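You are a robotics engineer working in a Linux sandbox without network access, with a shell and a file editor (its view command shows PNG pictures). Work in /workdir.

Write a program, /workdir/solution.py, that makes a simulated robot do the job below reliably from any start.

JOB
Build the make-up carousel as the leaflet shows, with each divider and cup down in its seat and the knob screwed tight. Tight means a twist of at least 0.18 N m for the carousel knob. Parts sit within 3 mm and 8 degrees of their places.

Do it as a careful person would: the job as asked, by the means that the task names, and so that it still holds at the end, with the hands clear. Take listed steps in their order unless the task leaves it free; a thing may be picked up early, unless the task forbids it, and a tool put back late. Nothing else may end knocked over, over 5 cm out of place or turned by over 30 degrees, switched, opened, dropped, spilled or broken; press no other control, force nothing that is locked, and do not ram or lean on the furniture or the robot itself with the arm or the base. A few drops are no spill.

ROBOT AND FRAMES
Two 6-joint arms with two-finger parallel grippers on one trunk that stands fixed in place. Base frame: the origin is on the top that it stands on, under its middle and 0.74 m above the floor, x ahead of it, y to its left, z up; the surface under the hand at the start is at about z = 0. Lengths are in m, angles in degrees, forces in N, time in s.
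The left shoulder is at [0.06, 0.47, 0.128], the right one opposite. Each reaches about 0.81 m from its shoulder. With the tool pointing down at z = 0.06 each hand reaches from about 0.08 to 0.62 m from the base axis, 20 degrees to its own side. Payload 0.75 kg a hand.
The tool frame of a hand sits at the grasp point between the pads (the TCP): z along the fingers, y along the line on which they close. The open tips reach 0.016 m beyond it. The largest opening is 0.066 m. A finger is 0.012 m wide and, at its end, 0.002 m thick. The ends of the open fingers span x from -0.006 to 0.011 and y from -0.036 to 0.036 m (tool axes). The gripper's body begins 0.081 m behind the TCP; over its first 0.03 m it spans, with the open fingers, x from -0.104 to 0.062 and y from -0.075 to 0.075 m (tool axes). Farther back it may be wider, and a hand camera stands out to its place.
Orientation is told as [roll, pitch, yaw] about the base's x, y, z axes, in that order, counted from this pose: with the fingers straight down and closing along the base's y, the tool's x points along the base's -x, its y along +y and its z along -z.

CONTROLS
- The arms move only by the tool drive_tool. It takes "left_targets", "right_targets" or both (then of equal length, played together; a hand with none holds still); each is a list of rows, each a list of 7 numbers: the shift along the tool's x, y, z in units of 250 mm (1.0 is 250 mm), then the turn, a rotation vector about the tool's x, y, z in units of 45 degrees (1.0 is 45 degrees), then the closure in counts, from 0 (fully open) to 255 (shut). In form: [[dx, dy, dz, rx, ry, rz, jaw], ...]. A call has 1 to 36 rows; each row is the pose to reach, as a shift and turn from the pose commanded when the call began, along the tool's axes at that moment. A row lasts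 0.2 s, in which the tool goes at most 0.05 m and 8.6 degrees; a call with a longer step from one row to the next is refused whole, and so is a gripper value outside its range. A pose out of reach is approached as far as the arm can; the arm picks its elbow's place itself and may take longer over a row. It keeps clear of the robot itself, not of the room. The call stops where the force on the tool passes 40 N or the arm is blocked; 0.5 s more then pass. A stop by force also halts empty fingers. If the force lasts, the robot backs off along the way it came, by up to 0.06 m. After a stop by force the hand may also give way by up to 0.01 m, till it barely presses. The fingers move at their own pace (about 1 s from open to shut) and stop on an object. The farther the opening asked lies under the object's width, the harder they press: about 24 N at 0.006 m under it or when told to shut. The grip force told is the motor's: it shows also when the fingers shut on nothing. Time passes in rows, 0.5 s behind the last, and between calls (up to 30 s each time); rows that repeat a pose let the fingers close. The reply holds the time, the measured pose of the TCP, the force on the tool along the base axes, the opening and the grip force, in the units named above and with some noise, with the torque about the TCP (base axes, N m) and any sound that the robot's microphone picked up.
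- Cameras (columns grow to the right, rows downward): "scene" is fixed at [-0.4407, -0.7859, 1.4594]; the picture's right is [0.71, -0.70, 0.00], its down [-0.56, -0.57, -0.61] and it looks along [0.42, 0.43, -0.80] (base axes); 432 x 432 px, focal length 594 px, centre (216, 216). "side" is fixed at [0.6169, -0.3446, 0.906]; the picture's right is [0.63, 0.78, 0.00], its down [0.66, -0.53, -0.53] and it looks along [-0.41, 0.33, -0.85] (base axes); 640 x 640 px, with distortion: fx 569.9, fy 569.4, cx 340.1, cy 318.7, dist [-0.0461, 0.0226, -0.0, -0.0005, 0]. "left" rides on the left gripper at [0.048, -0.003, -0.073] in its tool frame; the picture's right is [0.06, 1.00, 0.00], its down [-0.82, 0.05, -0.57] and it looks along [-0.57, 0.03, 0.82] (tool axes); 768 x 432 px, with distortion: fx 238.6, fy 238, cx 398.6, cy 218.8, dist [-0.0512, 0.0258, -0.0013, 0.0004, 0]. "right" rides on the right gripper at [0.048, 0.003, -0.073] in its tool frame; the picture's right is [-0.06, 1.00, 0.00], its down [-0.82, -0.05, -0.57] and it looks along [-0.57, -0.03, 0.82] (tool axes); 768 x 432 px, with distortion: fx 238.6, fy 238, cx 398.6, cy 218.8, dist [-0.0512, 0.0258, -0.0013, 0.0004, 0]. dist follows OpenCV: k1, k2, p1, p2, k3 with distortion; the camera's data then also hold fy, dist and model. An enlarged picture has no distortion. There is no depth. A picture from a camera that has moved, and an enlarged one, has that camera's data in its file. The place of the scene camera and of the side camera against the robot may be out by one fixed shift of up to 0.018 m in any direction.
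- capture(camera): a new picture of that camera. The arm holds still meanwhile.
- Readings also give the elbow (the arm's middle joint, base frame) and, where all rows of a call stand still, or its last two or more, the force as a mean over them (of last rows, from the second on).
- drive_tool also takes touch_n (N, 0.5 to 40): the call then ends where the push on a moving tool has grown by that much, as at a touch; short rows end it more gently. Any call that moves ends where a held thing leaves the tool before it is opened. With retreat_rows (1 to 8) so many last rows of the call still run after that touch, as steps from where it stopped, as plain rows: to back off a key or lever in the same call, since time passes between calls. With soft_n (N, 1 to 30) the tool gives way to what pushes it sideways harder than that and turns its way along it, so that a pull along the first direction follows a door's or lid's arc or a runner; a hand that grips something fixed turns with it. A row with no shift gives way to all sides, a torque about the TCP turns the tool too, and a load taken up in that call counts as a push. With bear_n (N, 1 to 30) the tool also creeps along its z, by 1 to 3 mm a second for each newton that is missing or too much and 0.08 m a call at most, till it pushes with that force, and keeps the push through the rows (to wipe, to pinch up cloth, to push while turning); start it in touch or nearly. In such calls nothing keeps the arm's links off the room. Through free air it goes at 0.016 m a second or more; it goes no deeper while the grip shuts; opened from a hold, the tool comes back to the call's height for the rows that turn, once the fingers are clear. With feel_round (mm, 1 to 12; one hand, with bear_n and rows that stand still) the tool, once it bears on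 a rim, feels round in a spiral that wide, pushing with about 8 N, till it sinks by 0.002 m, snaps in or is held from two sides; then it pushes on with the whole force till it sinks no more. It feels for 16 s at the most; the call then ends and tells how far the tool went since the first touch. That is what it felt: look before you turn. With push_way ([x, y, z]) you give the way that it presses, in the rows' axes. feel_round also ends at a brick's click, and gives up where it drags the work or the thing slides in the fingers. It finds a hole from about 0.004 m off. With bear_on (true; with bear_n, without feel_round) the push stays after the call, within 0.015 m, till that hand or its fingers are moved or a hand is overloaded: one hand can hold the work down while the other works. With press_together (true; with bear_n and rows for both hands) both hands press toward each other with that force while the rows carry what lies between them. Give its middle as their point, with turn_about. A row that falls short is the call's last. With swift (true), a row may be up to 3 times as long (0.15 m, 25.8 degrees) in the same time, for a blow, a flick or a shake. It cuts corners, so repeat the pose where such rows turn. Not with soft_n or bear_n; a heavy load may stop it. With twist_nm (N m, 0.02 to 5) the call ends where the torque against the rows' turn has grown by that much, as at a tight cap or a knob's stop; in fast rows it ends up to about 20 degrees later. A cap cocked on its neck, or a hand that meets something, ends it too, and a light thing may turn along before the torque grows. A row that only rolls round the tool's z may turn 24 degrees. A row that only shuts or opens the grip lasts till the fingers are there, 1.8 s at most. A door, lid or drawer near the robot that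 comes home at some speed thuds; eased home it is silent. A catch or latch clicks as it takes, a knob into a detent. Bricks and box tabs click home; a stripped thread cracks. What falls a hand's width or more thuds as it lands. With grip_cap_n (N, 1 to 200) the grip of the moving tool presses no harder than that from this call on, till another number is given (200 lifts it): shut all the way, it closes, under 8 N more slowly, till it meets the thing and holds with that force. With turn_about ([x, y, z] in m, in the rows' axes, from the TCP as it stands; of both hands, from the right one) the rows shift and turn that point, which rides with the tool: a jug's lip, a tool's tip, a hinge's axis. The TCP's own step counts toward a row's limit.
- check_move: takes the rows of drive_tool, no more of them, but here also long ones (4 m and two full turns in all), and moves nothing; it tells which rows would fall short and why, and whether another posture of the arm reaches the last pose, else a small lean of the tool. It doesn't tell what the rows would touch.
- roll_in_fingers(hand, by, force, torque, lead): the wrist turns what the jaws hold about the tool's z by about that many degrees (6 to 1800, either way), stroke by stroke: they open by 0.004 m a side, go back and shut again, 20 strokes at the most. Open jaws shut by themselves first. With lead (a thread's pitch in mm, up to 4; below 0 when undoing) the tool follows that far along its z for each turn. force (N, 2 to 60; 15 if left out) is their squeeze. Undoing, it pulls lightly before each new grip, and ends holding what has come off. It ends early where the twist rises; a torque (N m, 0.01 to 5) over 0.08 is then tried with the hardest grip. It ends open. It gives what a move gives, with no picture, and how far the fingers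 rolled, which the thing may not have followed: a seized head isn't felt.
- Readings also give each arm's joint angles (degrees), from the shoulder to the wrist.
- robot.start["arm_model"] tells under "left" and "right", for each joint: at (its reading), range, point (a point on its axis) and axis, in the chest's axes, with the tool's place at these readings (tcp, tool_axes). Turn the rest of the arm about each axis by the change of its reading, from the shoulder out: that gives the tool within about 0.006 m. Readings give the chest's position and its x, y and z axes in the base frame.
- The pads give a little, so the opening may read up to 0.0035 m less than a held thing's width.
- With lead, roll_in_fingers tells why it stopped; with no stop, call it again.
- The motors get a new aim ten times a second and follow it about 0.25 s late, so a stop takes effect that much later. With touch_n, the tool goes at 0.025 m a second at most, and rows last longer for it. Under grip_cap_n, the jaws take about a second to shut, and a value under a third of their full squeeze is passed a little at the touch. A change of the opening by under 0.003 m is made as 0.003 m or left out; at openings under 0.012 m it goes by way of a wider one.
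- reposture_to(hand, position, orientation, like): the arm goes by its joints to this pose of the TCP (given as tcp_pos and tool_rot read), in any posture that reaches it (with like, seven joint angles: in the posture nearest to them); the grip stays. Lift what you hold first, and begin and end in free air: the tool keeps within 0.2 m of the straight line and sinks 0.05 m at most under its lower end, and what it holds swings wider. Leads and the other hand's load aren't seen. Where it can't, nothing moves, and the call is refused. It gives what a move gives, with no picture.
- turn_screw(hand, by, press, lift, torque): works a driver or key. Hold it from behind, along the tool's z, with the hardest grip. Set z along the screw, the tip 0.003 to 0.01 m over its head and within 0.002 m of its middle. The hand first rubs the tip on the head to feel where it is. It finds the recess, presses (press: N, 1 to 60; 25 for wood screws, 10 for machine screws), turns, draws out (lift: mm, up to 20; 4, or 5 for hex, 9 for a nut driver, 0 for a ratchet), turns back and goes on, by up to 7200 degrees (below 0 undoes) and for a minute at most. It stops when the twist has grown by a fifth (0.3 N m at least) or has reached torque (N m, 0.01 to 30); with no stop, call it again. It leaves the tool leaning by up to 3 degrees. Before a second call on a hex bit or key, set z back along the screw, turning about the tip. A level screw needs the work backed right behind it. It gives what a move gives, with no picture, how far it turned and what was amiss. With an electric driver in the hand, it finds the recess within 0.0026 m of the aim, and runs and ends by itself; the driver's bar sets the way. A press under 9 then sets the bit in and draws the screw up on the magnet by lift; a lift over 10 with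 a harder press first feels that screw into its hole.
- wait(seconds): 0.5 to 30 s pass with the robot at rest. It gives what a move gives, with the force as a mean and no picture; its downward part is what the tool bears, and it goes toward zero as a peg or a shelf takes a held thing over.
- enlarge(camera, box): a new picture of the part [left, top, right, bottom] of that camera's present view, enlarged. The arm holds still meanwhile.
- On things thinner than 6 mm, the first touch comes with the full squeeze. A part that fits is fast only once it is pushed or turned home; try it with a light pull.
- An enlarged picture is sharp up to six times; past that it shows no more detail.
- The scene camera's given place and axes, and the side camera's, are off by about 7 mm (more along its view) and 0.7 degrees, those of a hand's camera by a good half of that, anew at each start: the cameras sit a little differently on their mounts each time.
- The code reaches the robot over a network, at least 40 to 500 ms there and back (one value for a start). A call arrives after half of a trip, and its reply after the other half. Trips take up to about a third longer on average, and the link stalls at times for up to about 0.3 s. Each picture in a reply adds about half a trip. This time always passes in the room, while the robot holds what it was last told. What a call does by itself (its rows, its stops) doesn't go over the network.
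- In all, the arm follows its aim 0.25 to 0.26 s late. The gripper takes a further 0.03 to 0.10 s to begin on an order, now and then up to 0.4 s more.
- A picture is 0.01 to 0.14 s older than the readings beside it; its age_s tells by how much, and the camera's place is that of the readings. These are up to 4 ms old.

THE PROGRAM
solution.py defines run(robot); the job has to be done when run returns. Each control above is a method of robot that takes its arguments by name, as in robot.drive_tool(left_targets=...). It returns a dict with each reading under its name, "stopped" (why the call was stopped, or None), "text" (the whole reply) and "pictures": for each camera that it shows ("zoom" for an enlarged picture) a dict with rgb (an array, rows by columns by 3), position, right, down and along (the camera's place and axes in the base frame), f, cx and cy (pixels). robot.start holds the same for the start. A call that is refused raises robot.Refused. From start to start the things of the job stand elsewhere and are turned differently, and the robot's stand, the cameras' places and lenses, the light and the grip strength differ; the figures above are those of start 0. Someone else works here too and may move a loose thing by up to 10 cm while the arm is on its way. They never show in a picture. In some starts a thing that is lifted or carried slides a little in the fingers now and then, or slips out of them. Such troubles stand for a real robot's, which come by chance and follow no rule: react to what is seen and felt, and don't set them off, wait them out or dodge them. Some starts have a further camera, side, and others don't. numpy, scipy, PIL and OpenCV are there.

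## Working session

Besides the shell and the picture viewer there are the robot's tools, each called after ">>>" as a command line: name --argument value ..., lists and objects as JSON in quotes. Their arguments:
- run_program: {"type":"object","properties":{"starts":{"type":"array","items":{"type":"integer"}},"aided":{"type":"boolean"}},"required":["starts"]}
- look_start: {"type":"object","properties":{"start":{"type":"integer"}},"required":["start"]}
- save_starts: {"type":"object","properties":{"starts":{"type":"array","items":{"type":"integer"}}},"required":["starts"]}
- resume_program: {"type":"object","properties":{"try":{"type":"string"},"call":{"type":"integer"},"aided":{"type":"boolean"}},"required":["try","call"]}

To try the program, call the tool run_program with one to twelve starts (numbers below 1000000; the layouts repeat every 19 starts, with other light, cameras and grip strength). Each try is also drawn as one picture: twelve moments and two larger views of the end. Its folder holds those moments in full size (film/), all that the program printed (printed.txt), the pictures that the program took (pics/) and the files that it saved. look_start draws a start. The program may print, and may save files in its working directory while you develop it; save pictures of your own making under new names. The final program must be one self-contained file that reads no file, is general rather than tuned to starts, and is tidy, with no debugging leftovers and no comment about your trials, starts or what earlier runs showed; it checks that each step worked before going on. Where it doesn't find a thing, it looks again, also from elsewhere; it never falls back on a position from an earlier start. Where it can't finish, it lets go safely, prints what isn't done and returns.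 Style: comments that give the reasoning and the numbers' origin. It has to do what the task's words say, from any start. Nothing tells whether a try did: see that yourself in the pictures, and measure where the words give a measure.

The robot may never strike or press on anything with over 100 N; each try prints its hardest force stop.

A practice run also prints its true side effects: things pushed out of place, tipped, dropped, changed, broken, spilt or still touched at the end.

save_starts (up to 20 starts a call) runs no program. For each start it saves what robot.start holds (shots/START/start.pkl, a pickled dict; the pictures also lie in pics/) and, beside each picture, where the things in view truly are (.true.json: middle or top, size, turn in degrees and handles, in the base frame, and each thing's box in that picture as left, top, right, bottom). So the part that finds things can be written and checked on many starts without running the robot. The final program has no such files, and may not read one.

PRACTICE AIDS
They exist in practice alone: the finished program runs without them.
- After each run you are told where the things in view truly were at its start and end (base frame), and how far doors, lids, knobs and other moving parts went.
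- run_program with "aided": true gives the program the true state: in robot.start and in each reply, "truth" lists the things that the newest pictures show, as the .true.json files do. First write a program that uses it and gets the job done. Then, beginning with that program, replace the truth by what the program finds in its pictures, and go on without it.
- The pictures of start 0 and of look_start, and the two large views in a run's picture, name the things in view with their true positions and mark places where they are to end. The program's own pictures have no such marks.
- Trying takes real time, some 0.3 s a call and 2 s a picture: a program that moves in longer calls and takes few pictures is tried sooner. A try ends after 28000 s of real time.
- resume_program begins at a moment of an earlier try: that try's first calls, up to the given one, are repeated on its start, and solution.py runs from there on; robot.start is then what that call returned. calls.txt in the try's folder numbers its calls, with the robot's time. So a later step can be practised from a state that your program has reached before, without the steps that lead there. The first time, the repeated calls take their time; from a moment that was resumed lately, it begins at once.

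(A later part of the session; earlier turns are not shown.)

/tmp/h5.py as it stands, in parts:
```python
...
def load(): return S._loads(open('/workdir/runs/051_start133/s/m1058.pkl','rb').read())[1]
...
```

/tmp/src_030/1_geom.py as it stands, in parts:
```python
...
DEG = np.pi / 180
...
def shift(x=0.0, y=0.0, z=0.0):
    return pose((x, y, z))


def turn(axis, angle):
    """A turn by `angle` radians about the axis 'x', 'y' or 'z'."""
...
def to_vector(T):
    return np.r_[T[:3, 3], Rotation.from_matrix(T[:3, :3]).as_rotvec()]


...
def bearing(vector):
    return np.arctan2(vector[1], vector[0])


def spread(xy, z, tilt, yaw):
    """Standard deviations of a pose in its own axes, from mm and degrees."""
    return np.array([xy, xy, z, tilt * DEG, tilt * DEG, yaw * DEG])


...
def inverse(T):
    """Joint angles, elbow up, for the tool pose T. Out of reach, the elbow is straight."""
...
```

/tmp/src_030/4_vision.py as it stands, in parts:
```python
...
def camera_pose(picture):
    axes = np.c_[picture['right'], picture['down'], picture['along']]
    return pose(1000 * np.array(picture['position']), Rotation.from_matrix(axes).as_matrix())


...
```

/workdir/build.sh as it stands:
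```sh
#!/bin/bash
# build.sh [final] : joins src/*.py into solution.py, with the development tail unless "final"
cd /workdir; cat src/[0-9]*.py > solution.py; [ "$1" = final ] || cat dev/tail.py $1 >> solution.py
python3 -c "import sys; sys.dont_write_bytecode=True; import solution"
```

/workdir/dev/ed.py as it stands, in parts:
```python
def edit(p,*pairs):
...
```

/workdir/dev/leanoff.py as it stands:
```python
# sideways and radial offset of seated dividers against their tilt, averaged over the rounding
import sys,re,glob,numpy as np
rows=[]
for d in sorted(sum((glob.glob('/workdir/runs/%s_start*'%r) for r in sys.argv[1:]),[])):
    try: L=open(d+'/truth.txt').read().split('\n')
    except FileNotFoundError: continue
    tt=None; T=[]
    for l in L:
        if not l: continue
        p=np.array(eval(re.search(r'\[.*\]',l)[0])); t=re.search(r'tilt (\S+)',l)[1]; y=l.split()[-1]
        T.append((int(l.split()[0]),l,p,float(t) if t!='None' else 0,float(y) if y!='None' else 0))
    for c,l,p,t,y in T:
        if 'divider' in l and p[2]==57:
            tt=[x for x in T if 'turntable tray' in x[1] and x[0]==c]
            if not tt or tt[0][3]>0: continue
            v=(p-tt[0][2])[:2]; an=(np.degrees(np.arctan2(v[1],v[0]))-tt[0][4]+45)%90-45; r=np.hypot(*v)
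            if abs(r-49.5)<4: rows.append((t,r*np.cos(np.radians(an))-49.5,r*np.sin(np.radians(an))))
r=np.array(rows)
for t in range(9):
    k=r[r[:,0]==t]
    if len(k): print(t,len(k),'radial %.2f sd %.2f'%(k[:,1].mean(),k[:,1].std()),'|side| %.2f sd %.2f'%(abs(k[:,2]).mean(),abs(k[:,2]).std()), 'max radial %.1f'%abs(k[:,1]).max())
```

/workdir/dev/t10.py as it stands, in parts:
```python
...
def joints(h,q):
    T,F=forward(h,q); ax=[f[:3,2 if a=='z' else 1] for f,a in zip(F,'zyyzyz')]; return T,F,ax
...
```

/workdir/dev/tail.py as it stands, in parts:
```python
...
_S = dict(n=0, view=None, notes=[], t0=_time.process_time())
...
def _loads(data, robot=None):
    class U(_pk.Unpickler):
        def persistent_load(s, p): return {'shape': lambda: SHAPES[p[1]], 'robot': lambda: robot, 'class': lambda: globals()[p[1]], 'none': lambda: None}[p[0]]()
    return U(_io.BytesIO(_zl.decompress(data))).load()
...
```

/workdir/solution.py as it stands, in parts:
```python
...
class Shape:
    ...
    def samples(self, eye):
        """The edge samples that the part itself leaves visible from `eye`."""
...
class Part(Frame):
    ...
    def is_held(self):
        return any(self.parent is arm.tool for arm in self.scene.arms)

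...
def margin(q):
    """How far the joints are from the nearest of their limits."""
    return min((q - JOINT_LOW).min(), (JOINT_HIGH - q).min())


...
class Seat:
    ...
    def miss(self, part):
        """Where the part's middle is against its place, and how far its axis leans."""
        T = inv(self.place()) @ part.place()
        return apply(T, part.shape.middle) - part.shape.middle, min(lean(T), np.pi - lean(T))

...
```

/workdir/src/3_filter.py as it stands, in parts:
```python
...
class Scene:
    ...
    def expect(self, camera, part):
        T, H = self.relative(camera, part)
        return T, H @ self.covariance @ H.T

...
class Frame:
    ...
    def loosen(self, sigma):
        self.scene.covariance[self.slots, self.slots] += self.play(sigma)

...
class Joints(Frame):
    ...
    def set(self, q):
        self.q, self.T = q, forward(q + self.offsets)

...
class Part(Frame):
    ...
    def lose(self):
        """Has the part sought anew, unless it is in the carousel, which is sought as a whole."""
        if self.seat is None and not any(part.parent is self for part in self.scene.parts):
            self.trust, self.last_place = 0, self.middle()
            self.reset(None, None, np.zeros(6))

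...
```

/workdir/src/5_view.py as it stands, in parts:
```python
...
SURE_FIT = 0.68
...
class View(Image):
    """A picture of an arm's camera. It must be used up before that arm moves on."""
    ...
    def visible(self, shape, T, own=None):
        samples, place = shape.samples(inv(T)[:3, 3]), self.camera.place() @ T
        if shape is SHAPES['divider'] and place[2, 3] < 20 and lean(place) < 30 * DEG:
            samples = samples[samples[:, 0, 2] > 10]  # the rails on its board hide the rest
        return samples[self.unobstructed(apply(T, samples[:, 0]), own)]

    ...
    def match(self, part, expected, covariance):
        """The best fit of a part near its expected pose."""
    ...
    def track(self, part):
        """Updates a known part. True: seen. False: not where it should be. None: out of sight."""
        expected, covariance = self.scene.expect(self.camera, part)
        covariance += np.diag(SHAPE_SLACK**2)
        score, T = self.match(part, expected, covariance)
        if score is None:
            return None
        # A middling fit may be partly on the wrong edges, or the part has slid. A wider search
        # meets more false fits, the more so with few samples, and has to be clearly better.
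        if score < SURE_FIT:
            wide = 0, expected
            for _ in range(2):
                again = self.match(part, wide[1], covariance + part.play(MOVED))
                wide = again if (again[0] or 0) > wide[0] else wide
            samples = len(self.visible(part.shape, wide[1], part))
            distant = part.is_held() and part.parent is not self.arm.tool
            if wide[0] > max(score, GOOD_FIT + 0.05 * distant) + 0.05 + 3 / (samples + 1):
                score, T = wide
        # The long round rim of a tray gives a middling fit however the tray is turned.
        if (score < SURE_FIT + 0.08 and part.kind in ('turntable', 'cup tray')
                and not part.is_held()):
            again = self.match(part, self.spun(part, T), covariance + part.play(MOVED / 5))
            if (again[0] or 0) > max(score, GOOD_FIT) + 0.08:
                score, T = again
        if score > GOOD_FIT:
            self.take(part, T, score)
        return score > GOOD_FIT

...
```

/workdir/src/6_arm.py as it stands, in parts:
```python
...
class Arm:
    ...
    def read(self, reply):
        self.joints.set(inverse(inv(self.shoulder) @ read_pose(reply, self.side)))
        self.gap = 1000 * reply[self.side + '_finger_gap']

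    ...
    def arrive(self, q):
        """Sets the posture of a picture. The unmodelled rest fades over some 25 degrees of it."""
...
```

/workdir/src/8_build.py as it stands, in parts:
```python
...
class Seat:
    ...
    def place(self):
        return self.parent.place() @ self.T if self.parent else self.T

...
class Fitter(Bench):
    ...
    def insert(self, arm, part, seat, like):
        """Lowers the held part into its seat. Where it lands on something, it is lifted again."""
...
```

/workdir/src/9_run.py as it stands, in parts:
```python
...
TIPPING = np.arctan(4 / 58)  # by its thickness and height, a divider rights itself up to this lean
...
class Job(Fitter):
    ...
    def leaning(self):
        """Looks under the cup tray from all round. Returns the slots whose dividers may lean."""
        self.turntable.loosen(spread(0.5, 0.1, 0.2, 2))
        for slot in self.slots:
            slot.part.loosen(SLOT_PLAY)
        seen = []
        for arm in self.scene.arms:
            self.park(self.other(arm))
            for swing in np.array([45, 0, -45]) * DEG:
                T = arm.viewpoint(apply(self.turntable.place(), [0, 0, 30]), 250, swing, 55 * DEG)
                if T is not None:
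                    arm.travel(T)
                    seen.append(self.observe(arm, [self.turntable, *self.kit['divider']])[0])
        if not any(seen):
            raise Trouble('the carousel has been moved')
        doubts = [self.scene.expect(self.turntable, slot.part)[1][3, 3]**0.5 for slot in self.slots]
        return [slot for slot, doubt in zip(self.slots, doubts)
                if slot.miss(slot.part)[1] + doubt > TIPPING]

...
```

View /tmp/z.png

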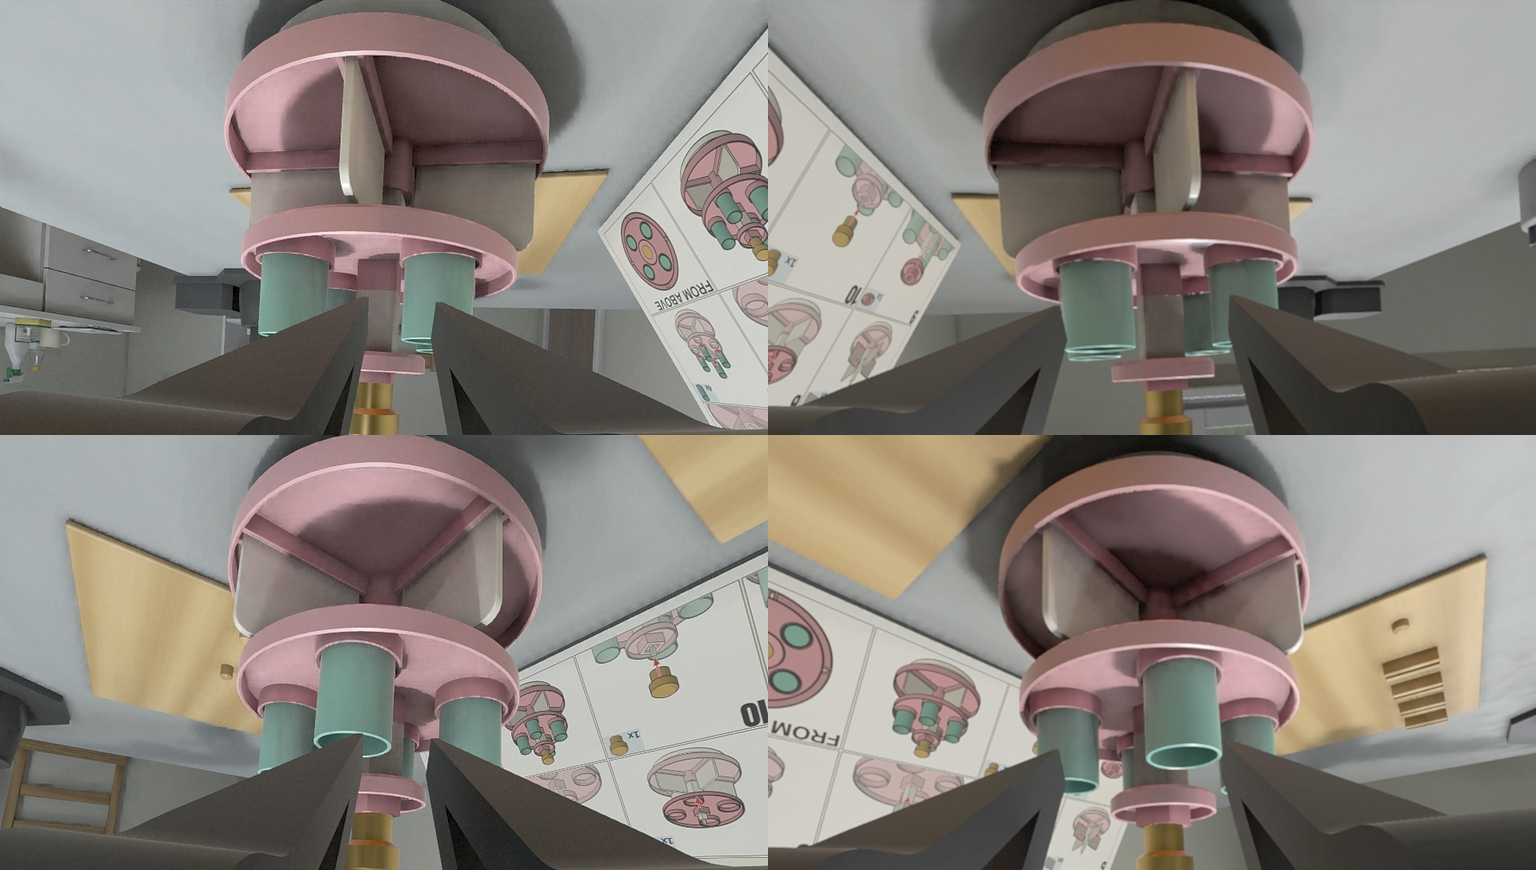

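```bash
cd /workdir; grep "== LEAN" runs/04[6-9]*/dev.log runs/05*/dev.log | python3 -c "
import sys,re,numpy as np
R=[]
for l in sys.stdin:
    m=re.match(r'runs/(\w+)/dev.log:== LEAN az (-?\d+) \[(.*?)\] ([\d.]+) sd ([\d.]+) true \[(.*?)\]',l)
    if m:
        t=float(m[6].split(',')[0]) if m[6] else -1
        R.append((int(m[2]),float(m[4]),float(m[5]),t))
        if t>1 or float(m[4])>1.5: print(m[1],m[2],m[3],m[4],m[5],t)
R=np.array(R)
for a,b in((0,30),(45,135),(135,181)):
    k=R[(abs(R[:,0])>=a)&(abs(R[:,0])<b)&(R[:,3]==0)]; print(a,b,len(k),'est of upright',np.percentile(k[:,1],[50,90,100]).round(1),'sd',np.percentile(k[:,2],[10,50,90]).round(1))
"; python3 dev/leanoff.py 047 048 049 050 051 052 055; cat dev/off.py
```

```text
049_start98 -160 -2.    2.39 -0.45 5.9 0.4 6.0
049_start98 20 -0.35  2.1  -0.52 4.8 0.8 6.0
049_start98 -160 -1.7   2.38 -0.38 6.0 0.4 6.0
049_start98 20 -0.46  0.91 -0.41 2.4 1.0 3.0
049_start98 -90 -1.81  2.59 -0.26 6.2 0.3 6.0
050_start121 -93 -0.17  2.46 -0.24 5.8 0.3 6.0
050_start121 -3 -0.04  1.44  0.53 3.7 1.1 6.0
050_start121 -3 -0.06  1.61  0.45 4.0 1.1 6.0
050_start121 -90 0.   2.52 0.24 6.3 0.3 6.0
050_start124 -91  0.55  2.52 -0.26 6.0 0.3 6.0
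050_start127 -3 -0.97  1.56  0.15 4.2 1.2 6.0
050_start127 87 0.09 1.3  0.73 2.2 0.3 3.0
050_start127 -93  0.45 -2.46 -0.09 6.3 0.3 6.0
050_start127 -3 -1.1  2.7  0.1 6.4 1.1 6.0
050_start127 87 0.26 1.52 0.42 3.0 0.3 3.0
050_start127 -93 -1.96 -8.88  2.97 2.0 1.3 0.0
050_start127 -90 -1.03  2.56  0.03 6.3 0.3 6.0
051_start132 14 -1.85 -0.65 -0.76 1.6 1.1 0.0
051_start137 -94  0.04  2.6  -0.09 5.9 0.3 6.0
051_start146 -90 -0.98 -2.48 -0.11 6.1 0.3 6.0
051_start146 0 -0.62  1.58  0.1  3.2 1.2 6.0
051_start146 90 -0.45  2.73 -0.1  6.0 0.3 6.0
051_start146 -90 -1.01 -2.56 -0.18 6.3 0.3 6.0
051_start146 0 -0.67  1.92  0.29 3.8 1.2 6.0
051_start146 0 -0.69  1.92  0.46 3.9 1.2 6.0
051_start146 90 -0.62  2.66  0.07 6.1 0.3 6.0
051_start165 -1 -0.93  2.43 -0.11 5.2 1.2 6.0
051_start165 89 -0.12  2.7  -0.07 6.1 0.3 6.0
051_start165 179  1.03  1.11 -0.   2.2 0.2 2.0
051_start165 -91  0.37 -2.56 -0.14 6.2 0.3 6.0
051_start165 -1 -0.91  2.75 -0.15 6.0 1.2 6.0
051_start165 -91  0.41 -2.52 -0.13 6.4 0.3 6.0
051_start165 -1 -0.98  2.52 -0.11 5.6 1.2 6.0
051_start165 -90 -0.98  2.63 -0.1  6.2 0.3 6.0
051_start184 -86 0.6  2.33 0.16 5.3 0.3 5.0
051_start184 94 -0.36  2.58  0.29 5.9 0.3 6.0
051_start184 -86 0.58 2.35 0.12 5.6 0.3 6.0
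051_start184 94 -8.94 17.56  4.97 10.2 3.0 0.0
051_start184 -86 0.58 2.36 0.1  5.6 0.3 6.0
051_start203 -2 -1.28 -1.66  0.05 3.7 1.3 6.0
051_start203 88 -0.55  2.49 -0.03 5.8 0.3 6.0
051_start203 -92  0.33 -2.74  0.16 6.1 0.3 6.0
051_start203 -2 -1.3  -2.03  0.12 4.4 1.3 6.0
051_start203 -92  0.36 -2.63  0.12 6.3 0.3 6.0
051_start203 -2 -1.33 -2.44 -0.55 3.2 1.1 6.0
051_start203 -90 -1.19 -2.71 -0.61 6.0 0.3 6.0
055_start218 -5  0.47 -2.23 -0.33 4.8 0.9 6.0
055_start218 -89  0.47 -2.52 -0.21 6.2 0.3 6.0
055_start234 0 -0.09 -1.88 -0.81 2.1 1.1 0.0
055_start234 -180 -0.33  2.89 -0.78 5.1 0.3 6.0
0 30 49 est of upright [0.4 0.9 2.1] sd [1.  1.1 1.2]
45 135 104 est of upright [ 0.2  0.4 10.2] sd [0.3 0.3 0.3]
135 181 61 est of upright [0.2 0.4 1. ] sd [0.2 0.3 0.4]
0 1347 radial 0.28 sd 0.78 |side| 0.43 sd 0.31 max radial 2.5
1 80 radial -0.13 sd 1.02 |side| 0.48 sd 0.36 max radial 2.5
2 2 radial -0.28 sd 0.13 |side| 0.65 sd 0.23 max radial 0.4
3 16 radial 0.28 sd 0.68 |side| 1.37 sd 0.62 max radial 1.5
4 8 radial 0.12 sd 0.73 |side| 1.78 sd 0.59 max radial 1.7
5 7 radial -0.06 sd 0.56 |side| 2.04 sd 0.45 max radial 0.8
6 100 radial 0.06 sd 0.66 |side| 2.47 sd 0.51 max radial 1.7
7 14 radial 0.14 sd 0.81 |side| 2.33 sd 0.53 max radial 1.6
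# offline access to the views of a run:  bench, view = load('012/5', 21)
import sys,json,cv2,numpy as np
sys.dont_write_bytecode=True; sys.path.insert(0,'/workdir'); import solution as S
from solution import *
S._log=lambda *a:None; S._flush=lambda:None
def load(run,n):
    import re
    d=f'/workdir/runs/{run.replace("/","_start")}'
    calls,bench=S._loads(open(f'{d}/s/{n:03d}.pkl','rb').read())
    side=re.search(rf'-- view {n} (\w+)',open(d+'/dev.log').read())[1]
    import glob; f=sorted(glob.glob(d+'/pics/*_zoom.png'),key=lambda f:int(f.split('/')[-1].split('_')[0]))[n-1-open(d+'/dev.log').read().count('-- view ')]
    pic=json.load(open(f[:-3]+'json')); pic['rgb']=cv2.imread(f)[:,:,::-1].copy()
    return bench,View(getattr(bench,side),pic)
```

```bash
cd /workdir; cat > /tmp/rep.py <<'E'
import sys,glob; sys.path.insert(0,'/workdir/dev'); from off import *
import os; os.chdir('/tmp'); S._S.pop('calls',None)
def view(job,n):
    f=f'/workdir/runs/057_start260/pics/{n}_zoom.png'
    pic=json.load(open(f[:-3]+'json')); pic['rgb']=cv2.imread(f)[:,:,::-1].copy()
    arm=job.right; arm.arrive(inverse(inv(arm.shoulder)@camera_pose(pic)@inv(arm.mount))); arm.gap=28
    return View(arm,pic)
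for seed in range(5):
    rng=np.random.default_rng(seed)
    _,job=S._loads(open('/workdir/runs/052_start133/s/m1260.pkl','rb').read())
    job.knob.seat=None; job.knob.lose()
    for arm in job.scene.arms: arm.joints.offsets*=0; arm.base.T=arm.shoulder.copy(); arm.joints.set(arm.q)
    job.left.arrive(np.radians([-20,15,65,0,100,0]))
    job.foot.T=shift(330+3*rng.normal(),-28+3*rng.normal(),0); job.turntable.T=job.turntable.T@turn('z',5*DEG-bearing(job.turntable.place()[:,0]))
    job.foot.loosen(spread(10,8,2,2)); out=[]
    for n in (1368,1368,1379):
        v=view(job,n); out.append([v.track(p) for p in [job.dish,*job.kit['cup'],job.tray]])
    res=[]
    for n in (1379,1386):
        job.turntable.loosen(spread(0.4,0.05,0.2,2)); v=view(job,n); T0=job.turntable.place().copy()
        cnt=len(v.visible(job.turntable.shape,job.scene.expect(v.camera,job.turntable)[0],job.turntable))
        r=v.track(job.turntable); res.append((n,cnt,r,(to_vector(inv(T0)@job.turntable.place())/spread(1,1,1,1)).round(0).tolist())); v.track(job.dish)
    print(seed,sum(bool(x) for x in out[-1]),res)
E
time python3 /tmp/rep.py; cat > /tmp/st2.py <<'E'
import re,glob,numpy as np,collections
C=collections.Counter()
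for f in sorted(glob.glob('/workdir/runs/0[45]*/dev.log')):
    if f.split('/')[-2]<'044': continue
    stage=''
    for blk in open(f).read().split('-- view'):
        for kind in 'turntable','cup tray':
            g=[(float(m[0]),int(m[1]),np.array(m[2].split(),float)) for m in re.findall(rf'match {kind} ([\d.]+) n=(\d+) d \[(.*?)\]',blk)]
            if g and g[0][1]<120:
                C[kind,'all']+=1
                if len(g)>=3:
                    w=max(g[1:3],key=lambda x:x[0])
                    if w[0]>max(g[0][0],.55)+.05+3/(w[1]+1) or (len(g)>3 and g[3][0]>max(g[0][0],.55)+.08):
                        C[kind,'taken']+=1; print(f.split('/')[-2],stage,kind,' | '.join(f'{x[0]:.2f} n={x[1]} {np.abs(x[2][:3]).max():.0f}mm {np.abs(x[2][3:]).max():.0f}d' for x in g),'SURPRISE '+kind in blk)
        s=re.findall(r'== (mount [a-z ]+?|fasten|leaning) call',blk); stage=s[-1] if s else stage
print(C)
E
python3 /tmp/st2.py | tail -30
```

```text
0 4 [(1379, 51, np.False_, [0.0, 0.0, 0.0, 0.0, 0.0, -0.0]), (1386, 50, np.False_, [0.0, 0.0, 0.0, -0.0, 0.0, 0.0])]
1 4 [(1379, 51, np.False_, [0.0, -0.0, 0.0, 0.0, -0.0, -0.0]), (1386, 50, np.False_, [0.0, 0.0, 0.0, 0.0, 0.0, 0.0])]
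2 4 [(1379, 51, np.False_, [0.0, 0.0, 0.0, 0.0, 0.0, 0.0]), (1386, 50, np.False_, [0.0, -0.0, 0.0, -0.0, 0.0, -0.0])]
3 4 [(1379, 52, np.False_, [0.0, 0.0, 0.0, 0.0, 0.0, -0.0]), (1386, 52, np.False_, [0.0, 0.0, 0.0, 0.0, 0.0, -0.0])]
4 4 [(1379, 51, np.False_, [-0.0, 0.0, 0.0, -0.0, -0.0, 0.0]), (1386, 50, np.False_, [-0.0, -0.0, -0.0, 0.0, -0.0, -0.0])]
047_start98 mount sleeve turntable 0.67 n=49 0mm 0d | 0.80 n=52 7mm 1d | 0.83 n=50 1mm 0d False
050_start120 mount sleeve turntable 0.61 n=77 0mm 1d | 0.66 n=59 6mm 1d | 0.72 n=57 6mm 1d | 0.69 n=76 1mm 0d False
050_start122 mount sleeve turntable 0.65 n=65 0mm 2d | 0.82 n=56 7mm 2d | 0.82 n=56 1mm 0d False
050_start123 mount sleeve turntable 0.66 n=24 0mm 0d | 0.49 n=56 4mm 3d | 0.59 n=51 11mm 0d | 0.76 n=38 0mm 2d False
050_start123 mount sleeve turntable 0.63 n=24 0mm 0d | 0.45 n=63 4mm 3d | 0.49 n=66 17mm 4d | 0.76 n=38 1mm 1d False
050_start123 mount sleeve turntable 0.67 n=24 0mm 0d | 0.70 n=24 1mm 0d | 0.69 n=24 0mm 0d | 0.76 n=38 0mm 3d False
050_start123 mount sleeve turntable 0.65 n=24 0mm 0d | 0.45 n=56 5mm 4d | 0.45 n=55 2mm 1d | 0.75 n=38 0mm 1d False
050_start123 mount sleeve turntable 0.66 n=24 0mm 0d | 0.49 n=62 19mm 4d | 0.50 n=62 2mm 1d | 0.75 n=38 0mm 2d False
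050_start123 mount sleeve turntable 0.52 n=23 0mm 0d | 0.77 n=35 4mm 4d | 0.77 n=34 1mm 0d False
050_start123 mount sleeve turntable 0.58 n=36 1mm 2d | 0.70 n=37 2mm 2d | 0.69 n=36 1mm 1d | 0.69 n=38 1mm 0d False
050_start123 mount sleeve turntable 0.54 n=23 0mm 0d | 0.68 n=35 2mm 3d | 0.69 n=35 1mm 1d | 0.69 n=35 1mm 0d False
050_start123 mount sleeve turntable 0.53 n=23 0mm 0d | 0.65 n=36 2mm 3d | 0.65 n=36 1mm 1d | 0.67 n=37 1mm 1d False
050_start123 mount sleeve turntable 0.55 n=22 0mm 0d | 0.64 n=36 1mm 3d | 0.64 n=36 1mm 1d | 0.67 n=38 0mm 1d False
050_start123 mount sleeve turntable 0.60 n=24 0mm 0d | 0.63 n=24 1mm 1d | 0.69 n=38 1mm 3d | 0.70 n=38 0mm 0d False
050_start125 mount sleeve turntable 0.56 n=55 0mm 1d | 0.73 n=67 4mm 4d | 0.77 n=45 4mm 2d False
050_start130 mount sleeve turntable 0.67 n=55 0mm 4d | 0.81 n=43 7mm 1d | 0.82 n=43 1mm 0d False
051_start131 mount sleeve turntable 0.60 n=70 0mm 1d | 0.67 n=65 5mm 1d | 0.71 n=62 4mm 1d | 0.74 n=63 0mm 1d False
051_start135 mount sleeve turntable 0.65 n=62 0mm 3d | 0.76 n=67 7mm 4d | 0.79 n=65 1mm 1d False
051_start136 mount sleeve turntable 0.67 n=71 0mm 1d | 0.82 n=68 10mm 2d | 0.83 n=69 2mm 1d False
051_start136 mount sleeve turntable 0.65 n=54 1mm 1d | 0.81 n=55 7mm 1d | 0.81 n=56 0mm 0d False
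051_start137 mount sleeve turntable 0.60 n=52 0mm 1d | 0.74 n=44 10mm 0d | 0.78 n=43 1mm 1d False
051_start184 mount cup tray turntable 0.58 n=66 0mm 2d | 0.71 n=66 7mm 4d | 0.72 n=66 3mm 1d | 0.66 n=83 0mm 1d False
055_start218 mount sleeve turntable 0.59 n=81 0mm 1d | 0.64 n=82 5mm 6d | 0.68 n=82 4mm 3d | 0.60 n=81 0mm 1d False
055_start222 mount knob turntable 0.49 n=29 0mm 0d | 0.71 n=41 1mm 3d | 0.66 n=33 2mm 2d | 0.73 n=41 0mm 0d False
055_start227 mount cup tray turntable 0.60 n=66 0mm 0d | 0.70 n=66 2mm 2d | 0.70 n=81 1mm 6d | 0.68 n=83 1mm 1d False
055_start228 mount sleeve turntable 0.57 n=62 0mm 0d | 0.65 n=79 2mm 2d | 0.66 n=79 1mm 0d | 0.65 n=80 0mm 2d False
055_start234 mount sleeve turntable 0.63 n=51 0mm 0d | 0.71 n=65 5mm 5d | 0.79 n=67 6mm 1d False
055_start234 mount sleeve turntable 0.67 n=60 1mm 3d | 0.79 n=45 6mm 0d | 0.78 n=64 1mm 4d False
055_start234 mount knob turntable 0.56 n=28 0mm 0d | 0.73 n=31 2mm 3d | 0.73 n=31 0mm 0d | 0.70 n=30 0mm 0d False
Counter({('turntable', 'all'): 1868, ('turntable', 'taken'): 37, ('cup tray', 'all'): 1})
real	0m37.028s
user	0m36.454s
sys	0m0.207s
```

```bash
cd /workdir; python3 - <<'E'
import sys; sys.path.insert(0,'dev'); from ed import edit
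edit('src/5_view.py',
("""        # A middling fit may be partly on the wrong edges, or the part has slid. A wider search
        # meets more false fits, the more so with few samples, and has to be clearly better.
        if score < SURE_FIT:
""","""        # The trays' rims are much alike. A glimpse of one, a fifth of its samples or less, would
        # fit in many places, so it counts only where it is expected.
        tray = part.kind in ('turntable', 'cup tray') and not part.is_held()
        glimpse = tray and len(self.visible(part.shape, expected, part)) < 120
        # A middling fit may be partly on the wrong edges, or the part has slid. A wider search
        # meets more false fits, the more so with few samples, and has to be clearly better.
        if score < SURE_FIT and not glimpse:
"""),
("""        if (score < SURE_FIT + 0.08 and part.kind in ('turntable', 'cup tray')
                and not part.is_held()):
""","""        if score < SURE_FIT + 0.08 and tray and not glimpse:
"""))
edit('src/9_run.py',
("""        doubts = [self.scene.expect(""","""        # The far divider shows only its face, so its lean reads too small: hence the wide margin.
        doubts = [self.scene.expect("""),
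("slot.miss(slot.part)[1] + doubt > TIPPING","slot.miss(slot.part)[1] + 1.5 * doubt > TIPPING"))
E
awk 'length>100' src/*.py; ./build.sh; sed -i 's/range(5)/range(1)/' /tmp/rep.py; python3 /tmp/rep.py; python3 - <<'E'
import sys; sys.path.insert(0,'/workdir/dev'); from off import *
import os,re
log=open('/workdir/runs/052_start133/dev.log').read(); os.chdir('/tmp'); S._S.pop('calls',None)
N=log.count('-- view '); c=[]
for n in range(N-5,N+1):
    b,v=load('052/133',n); c.append(v.track(b.turntable))
print(c)
b,v=load('052/133',N); T=b.scene.expect(v.camera,b.turntable)[0]; print(len(b.turntable.shape.samples(inv(T)[:3,3])))
E
./build.sh final; rm -rf src_bak_058; cp -r src src_bak_058; cp solution.py solution_058.py.txt; diff solution_057.py.txt solution.py
```

```text
0 4 [(1379, 51, np.False_, [0.0, 0.0, 0.0, 0.0, 0.0, -0.0]), (1386, 50, np.False_, [0.0, 0.0, 0.0, -0.0, 0.0, 0.0])]
[np.True_, np.True_, np.True_, np.True_, np.True_, np.True_]
832
857a858,861
>         # The trays' rims are much alike. A glimpse of one, a fifth of its samples or less, would
>         # fit in many places, so it counts only where it is expected.
>         tray = part.kind in ('turntable', 'cup tray') and not part.is_held()
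>         glimpse = tray and len(self.visible(part.shape, expected, part)) < 120
860c864
<         if score < SURE_FIT:
---
>         if score < SURE_FIT and not glimpse:
870,871c874
<         if (score < SURE_FIT + 0.08 and part.kind in ('turntable', 'cup tray')
<                 and not part.is_held()):
---
>         if score < SURE_FIT + 0.08 and tray and not glimpse:
2075a2079
>         # The far divider shows only its face, so its lean reads too small: hence the wide margin.
2078c2082
<                 if slot.miss(slot.part)[1] + doubt > TIPPING]
---
>                 if slot.miss(slot.part)[1] + 1.5 * doubt > TIPPING]
```

```bash
cd /workdir; python3 - <<'E'
import sys; sys.path.insert(0,'dev'); from ed import edit
edit('src/5_view.py',("""A glimpse of one, a fifth of its samples or less, would
        # fit in many""","""A glimpse of one, a few of its 800 or so samples, would
        # fit in many"""))
E
awk 'length>100' src/*.py; ./build.sh final; rm -rf src_bak_058; cp -r src src_bak_058; cp solution.py solution_058.py.txt; grep -cE "_log|pickle|open\(|truth" solution.py
```

```text
0
```

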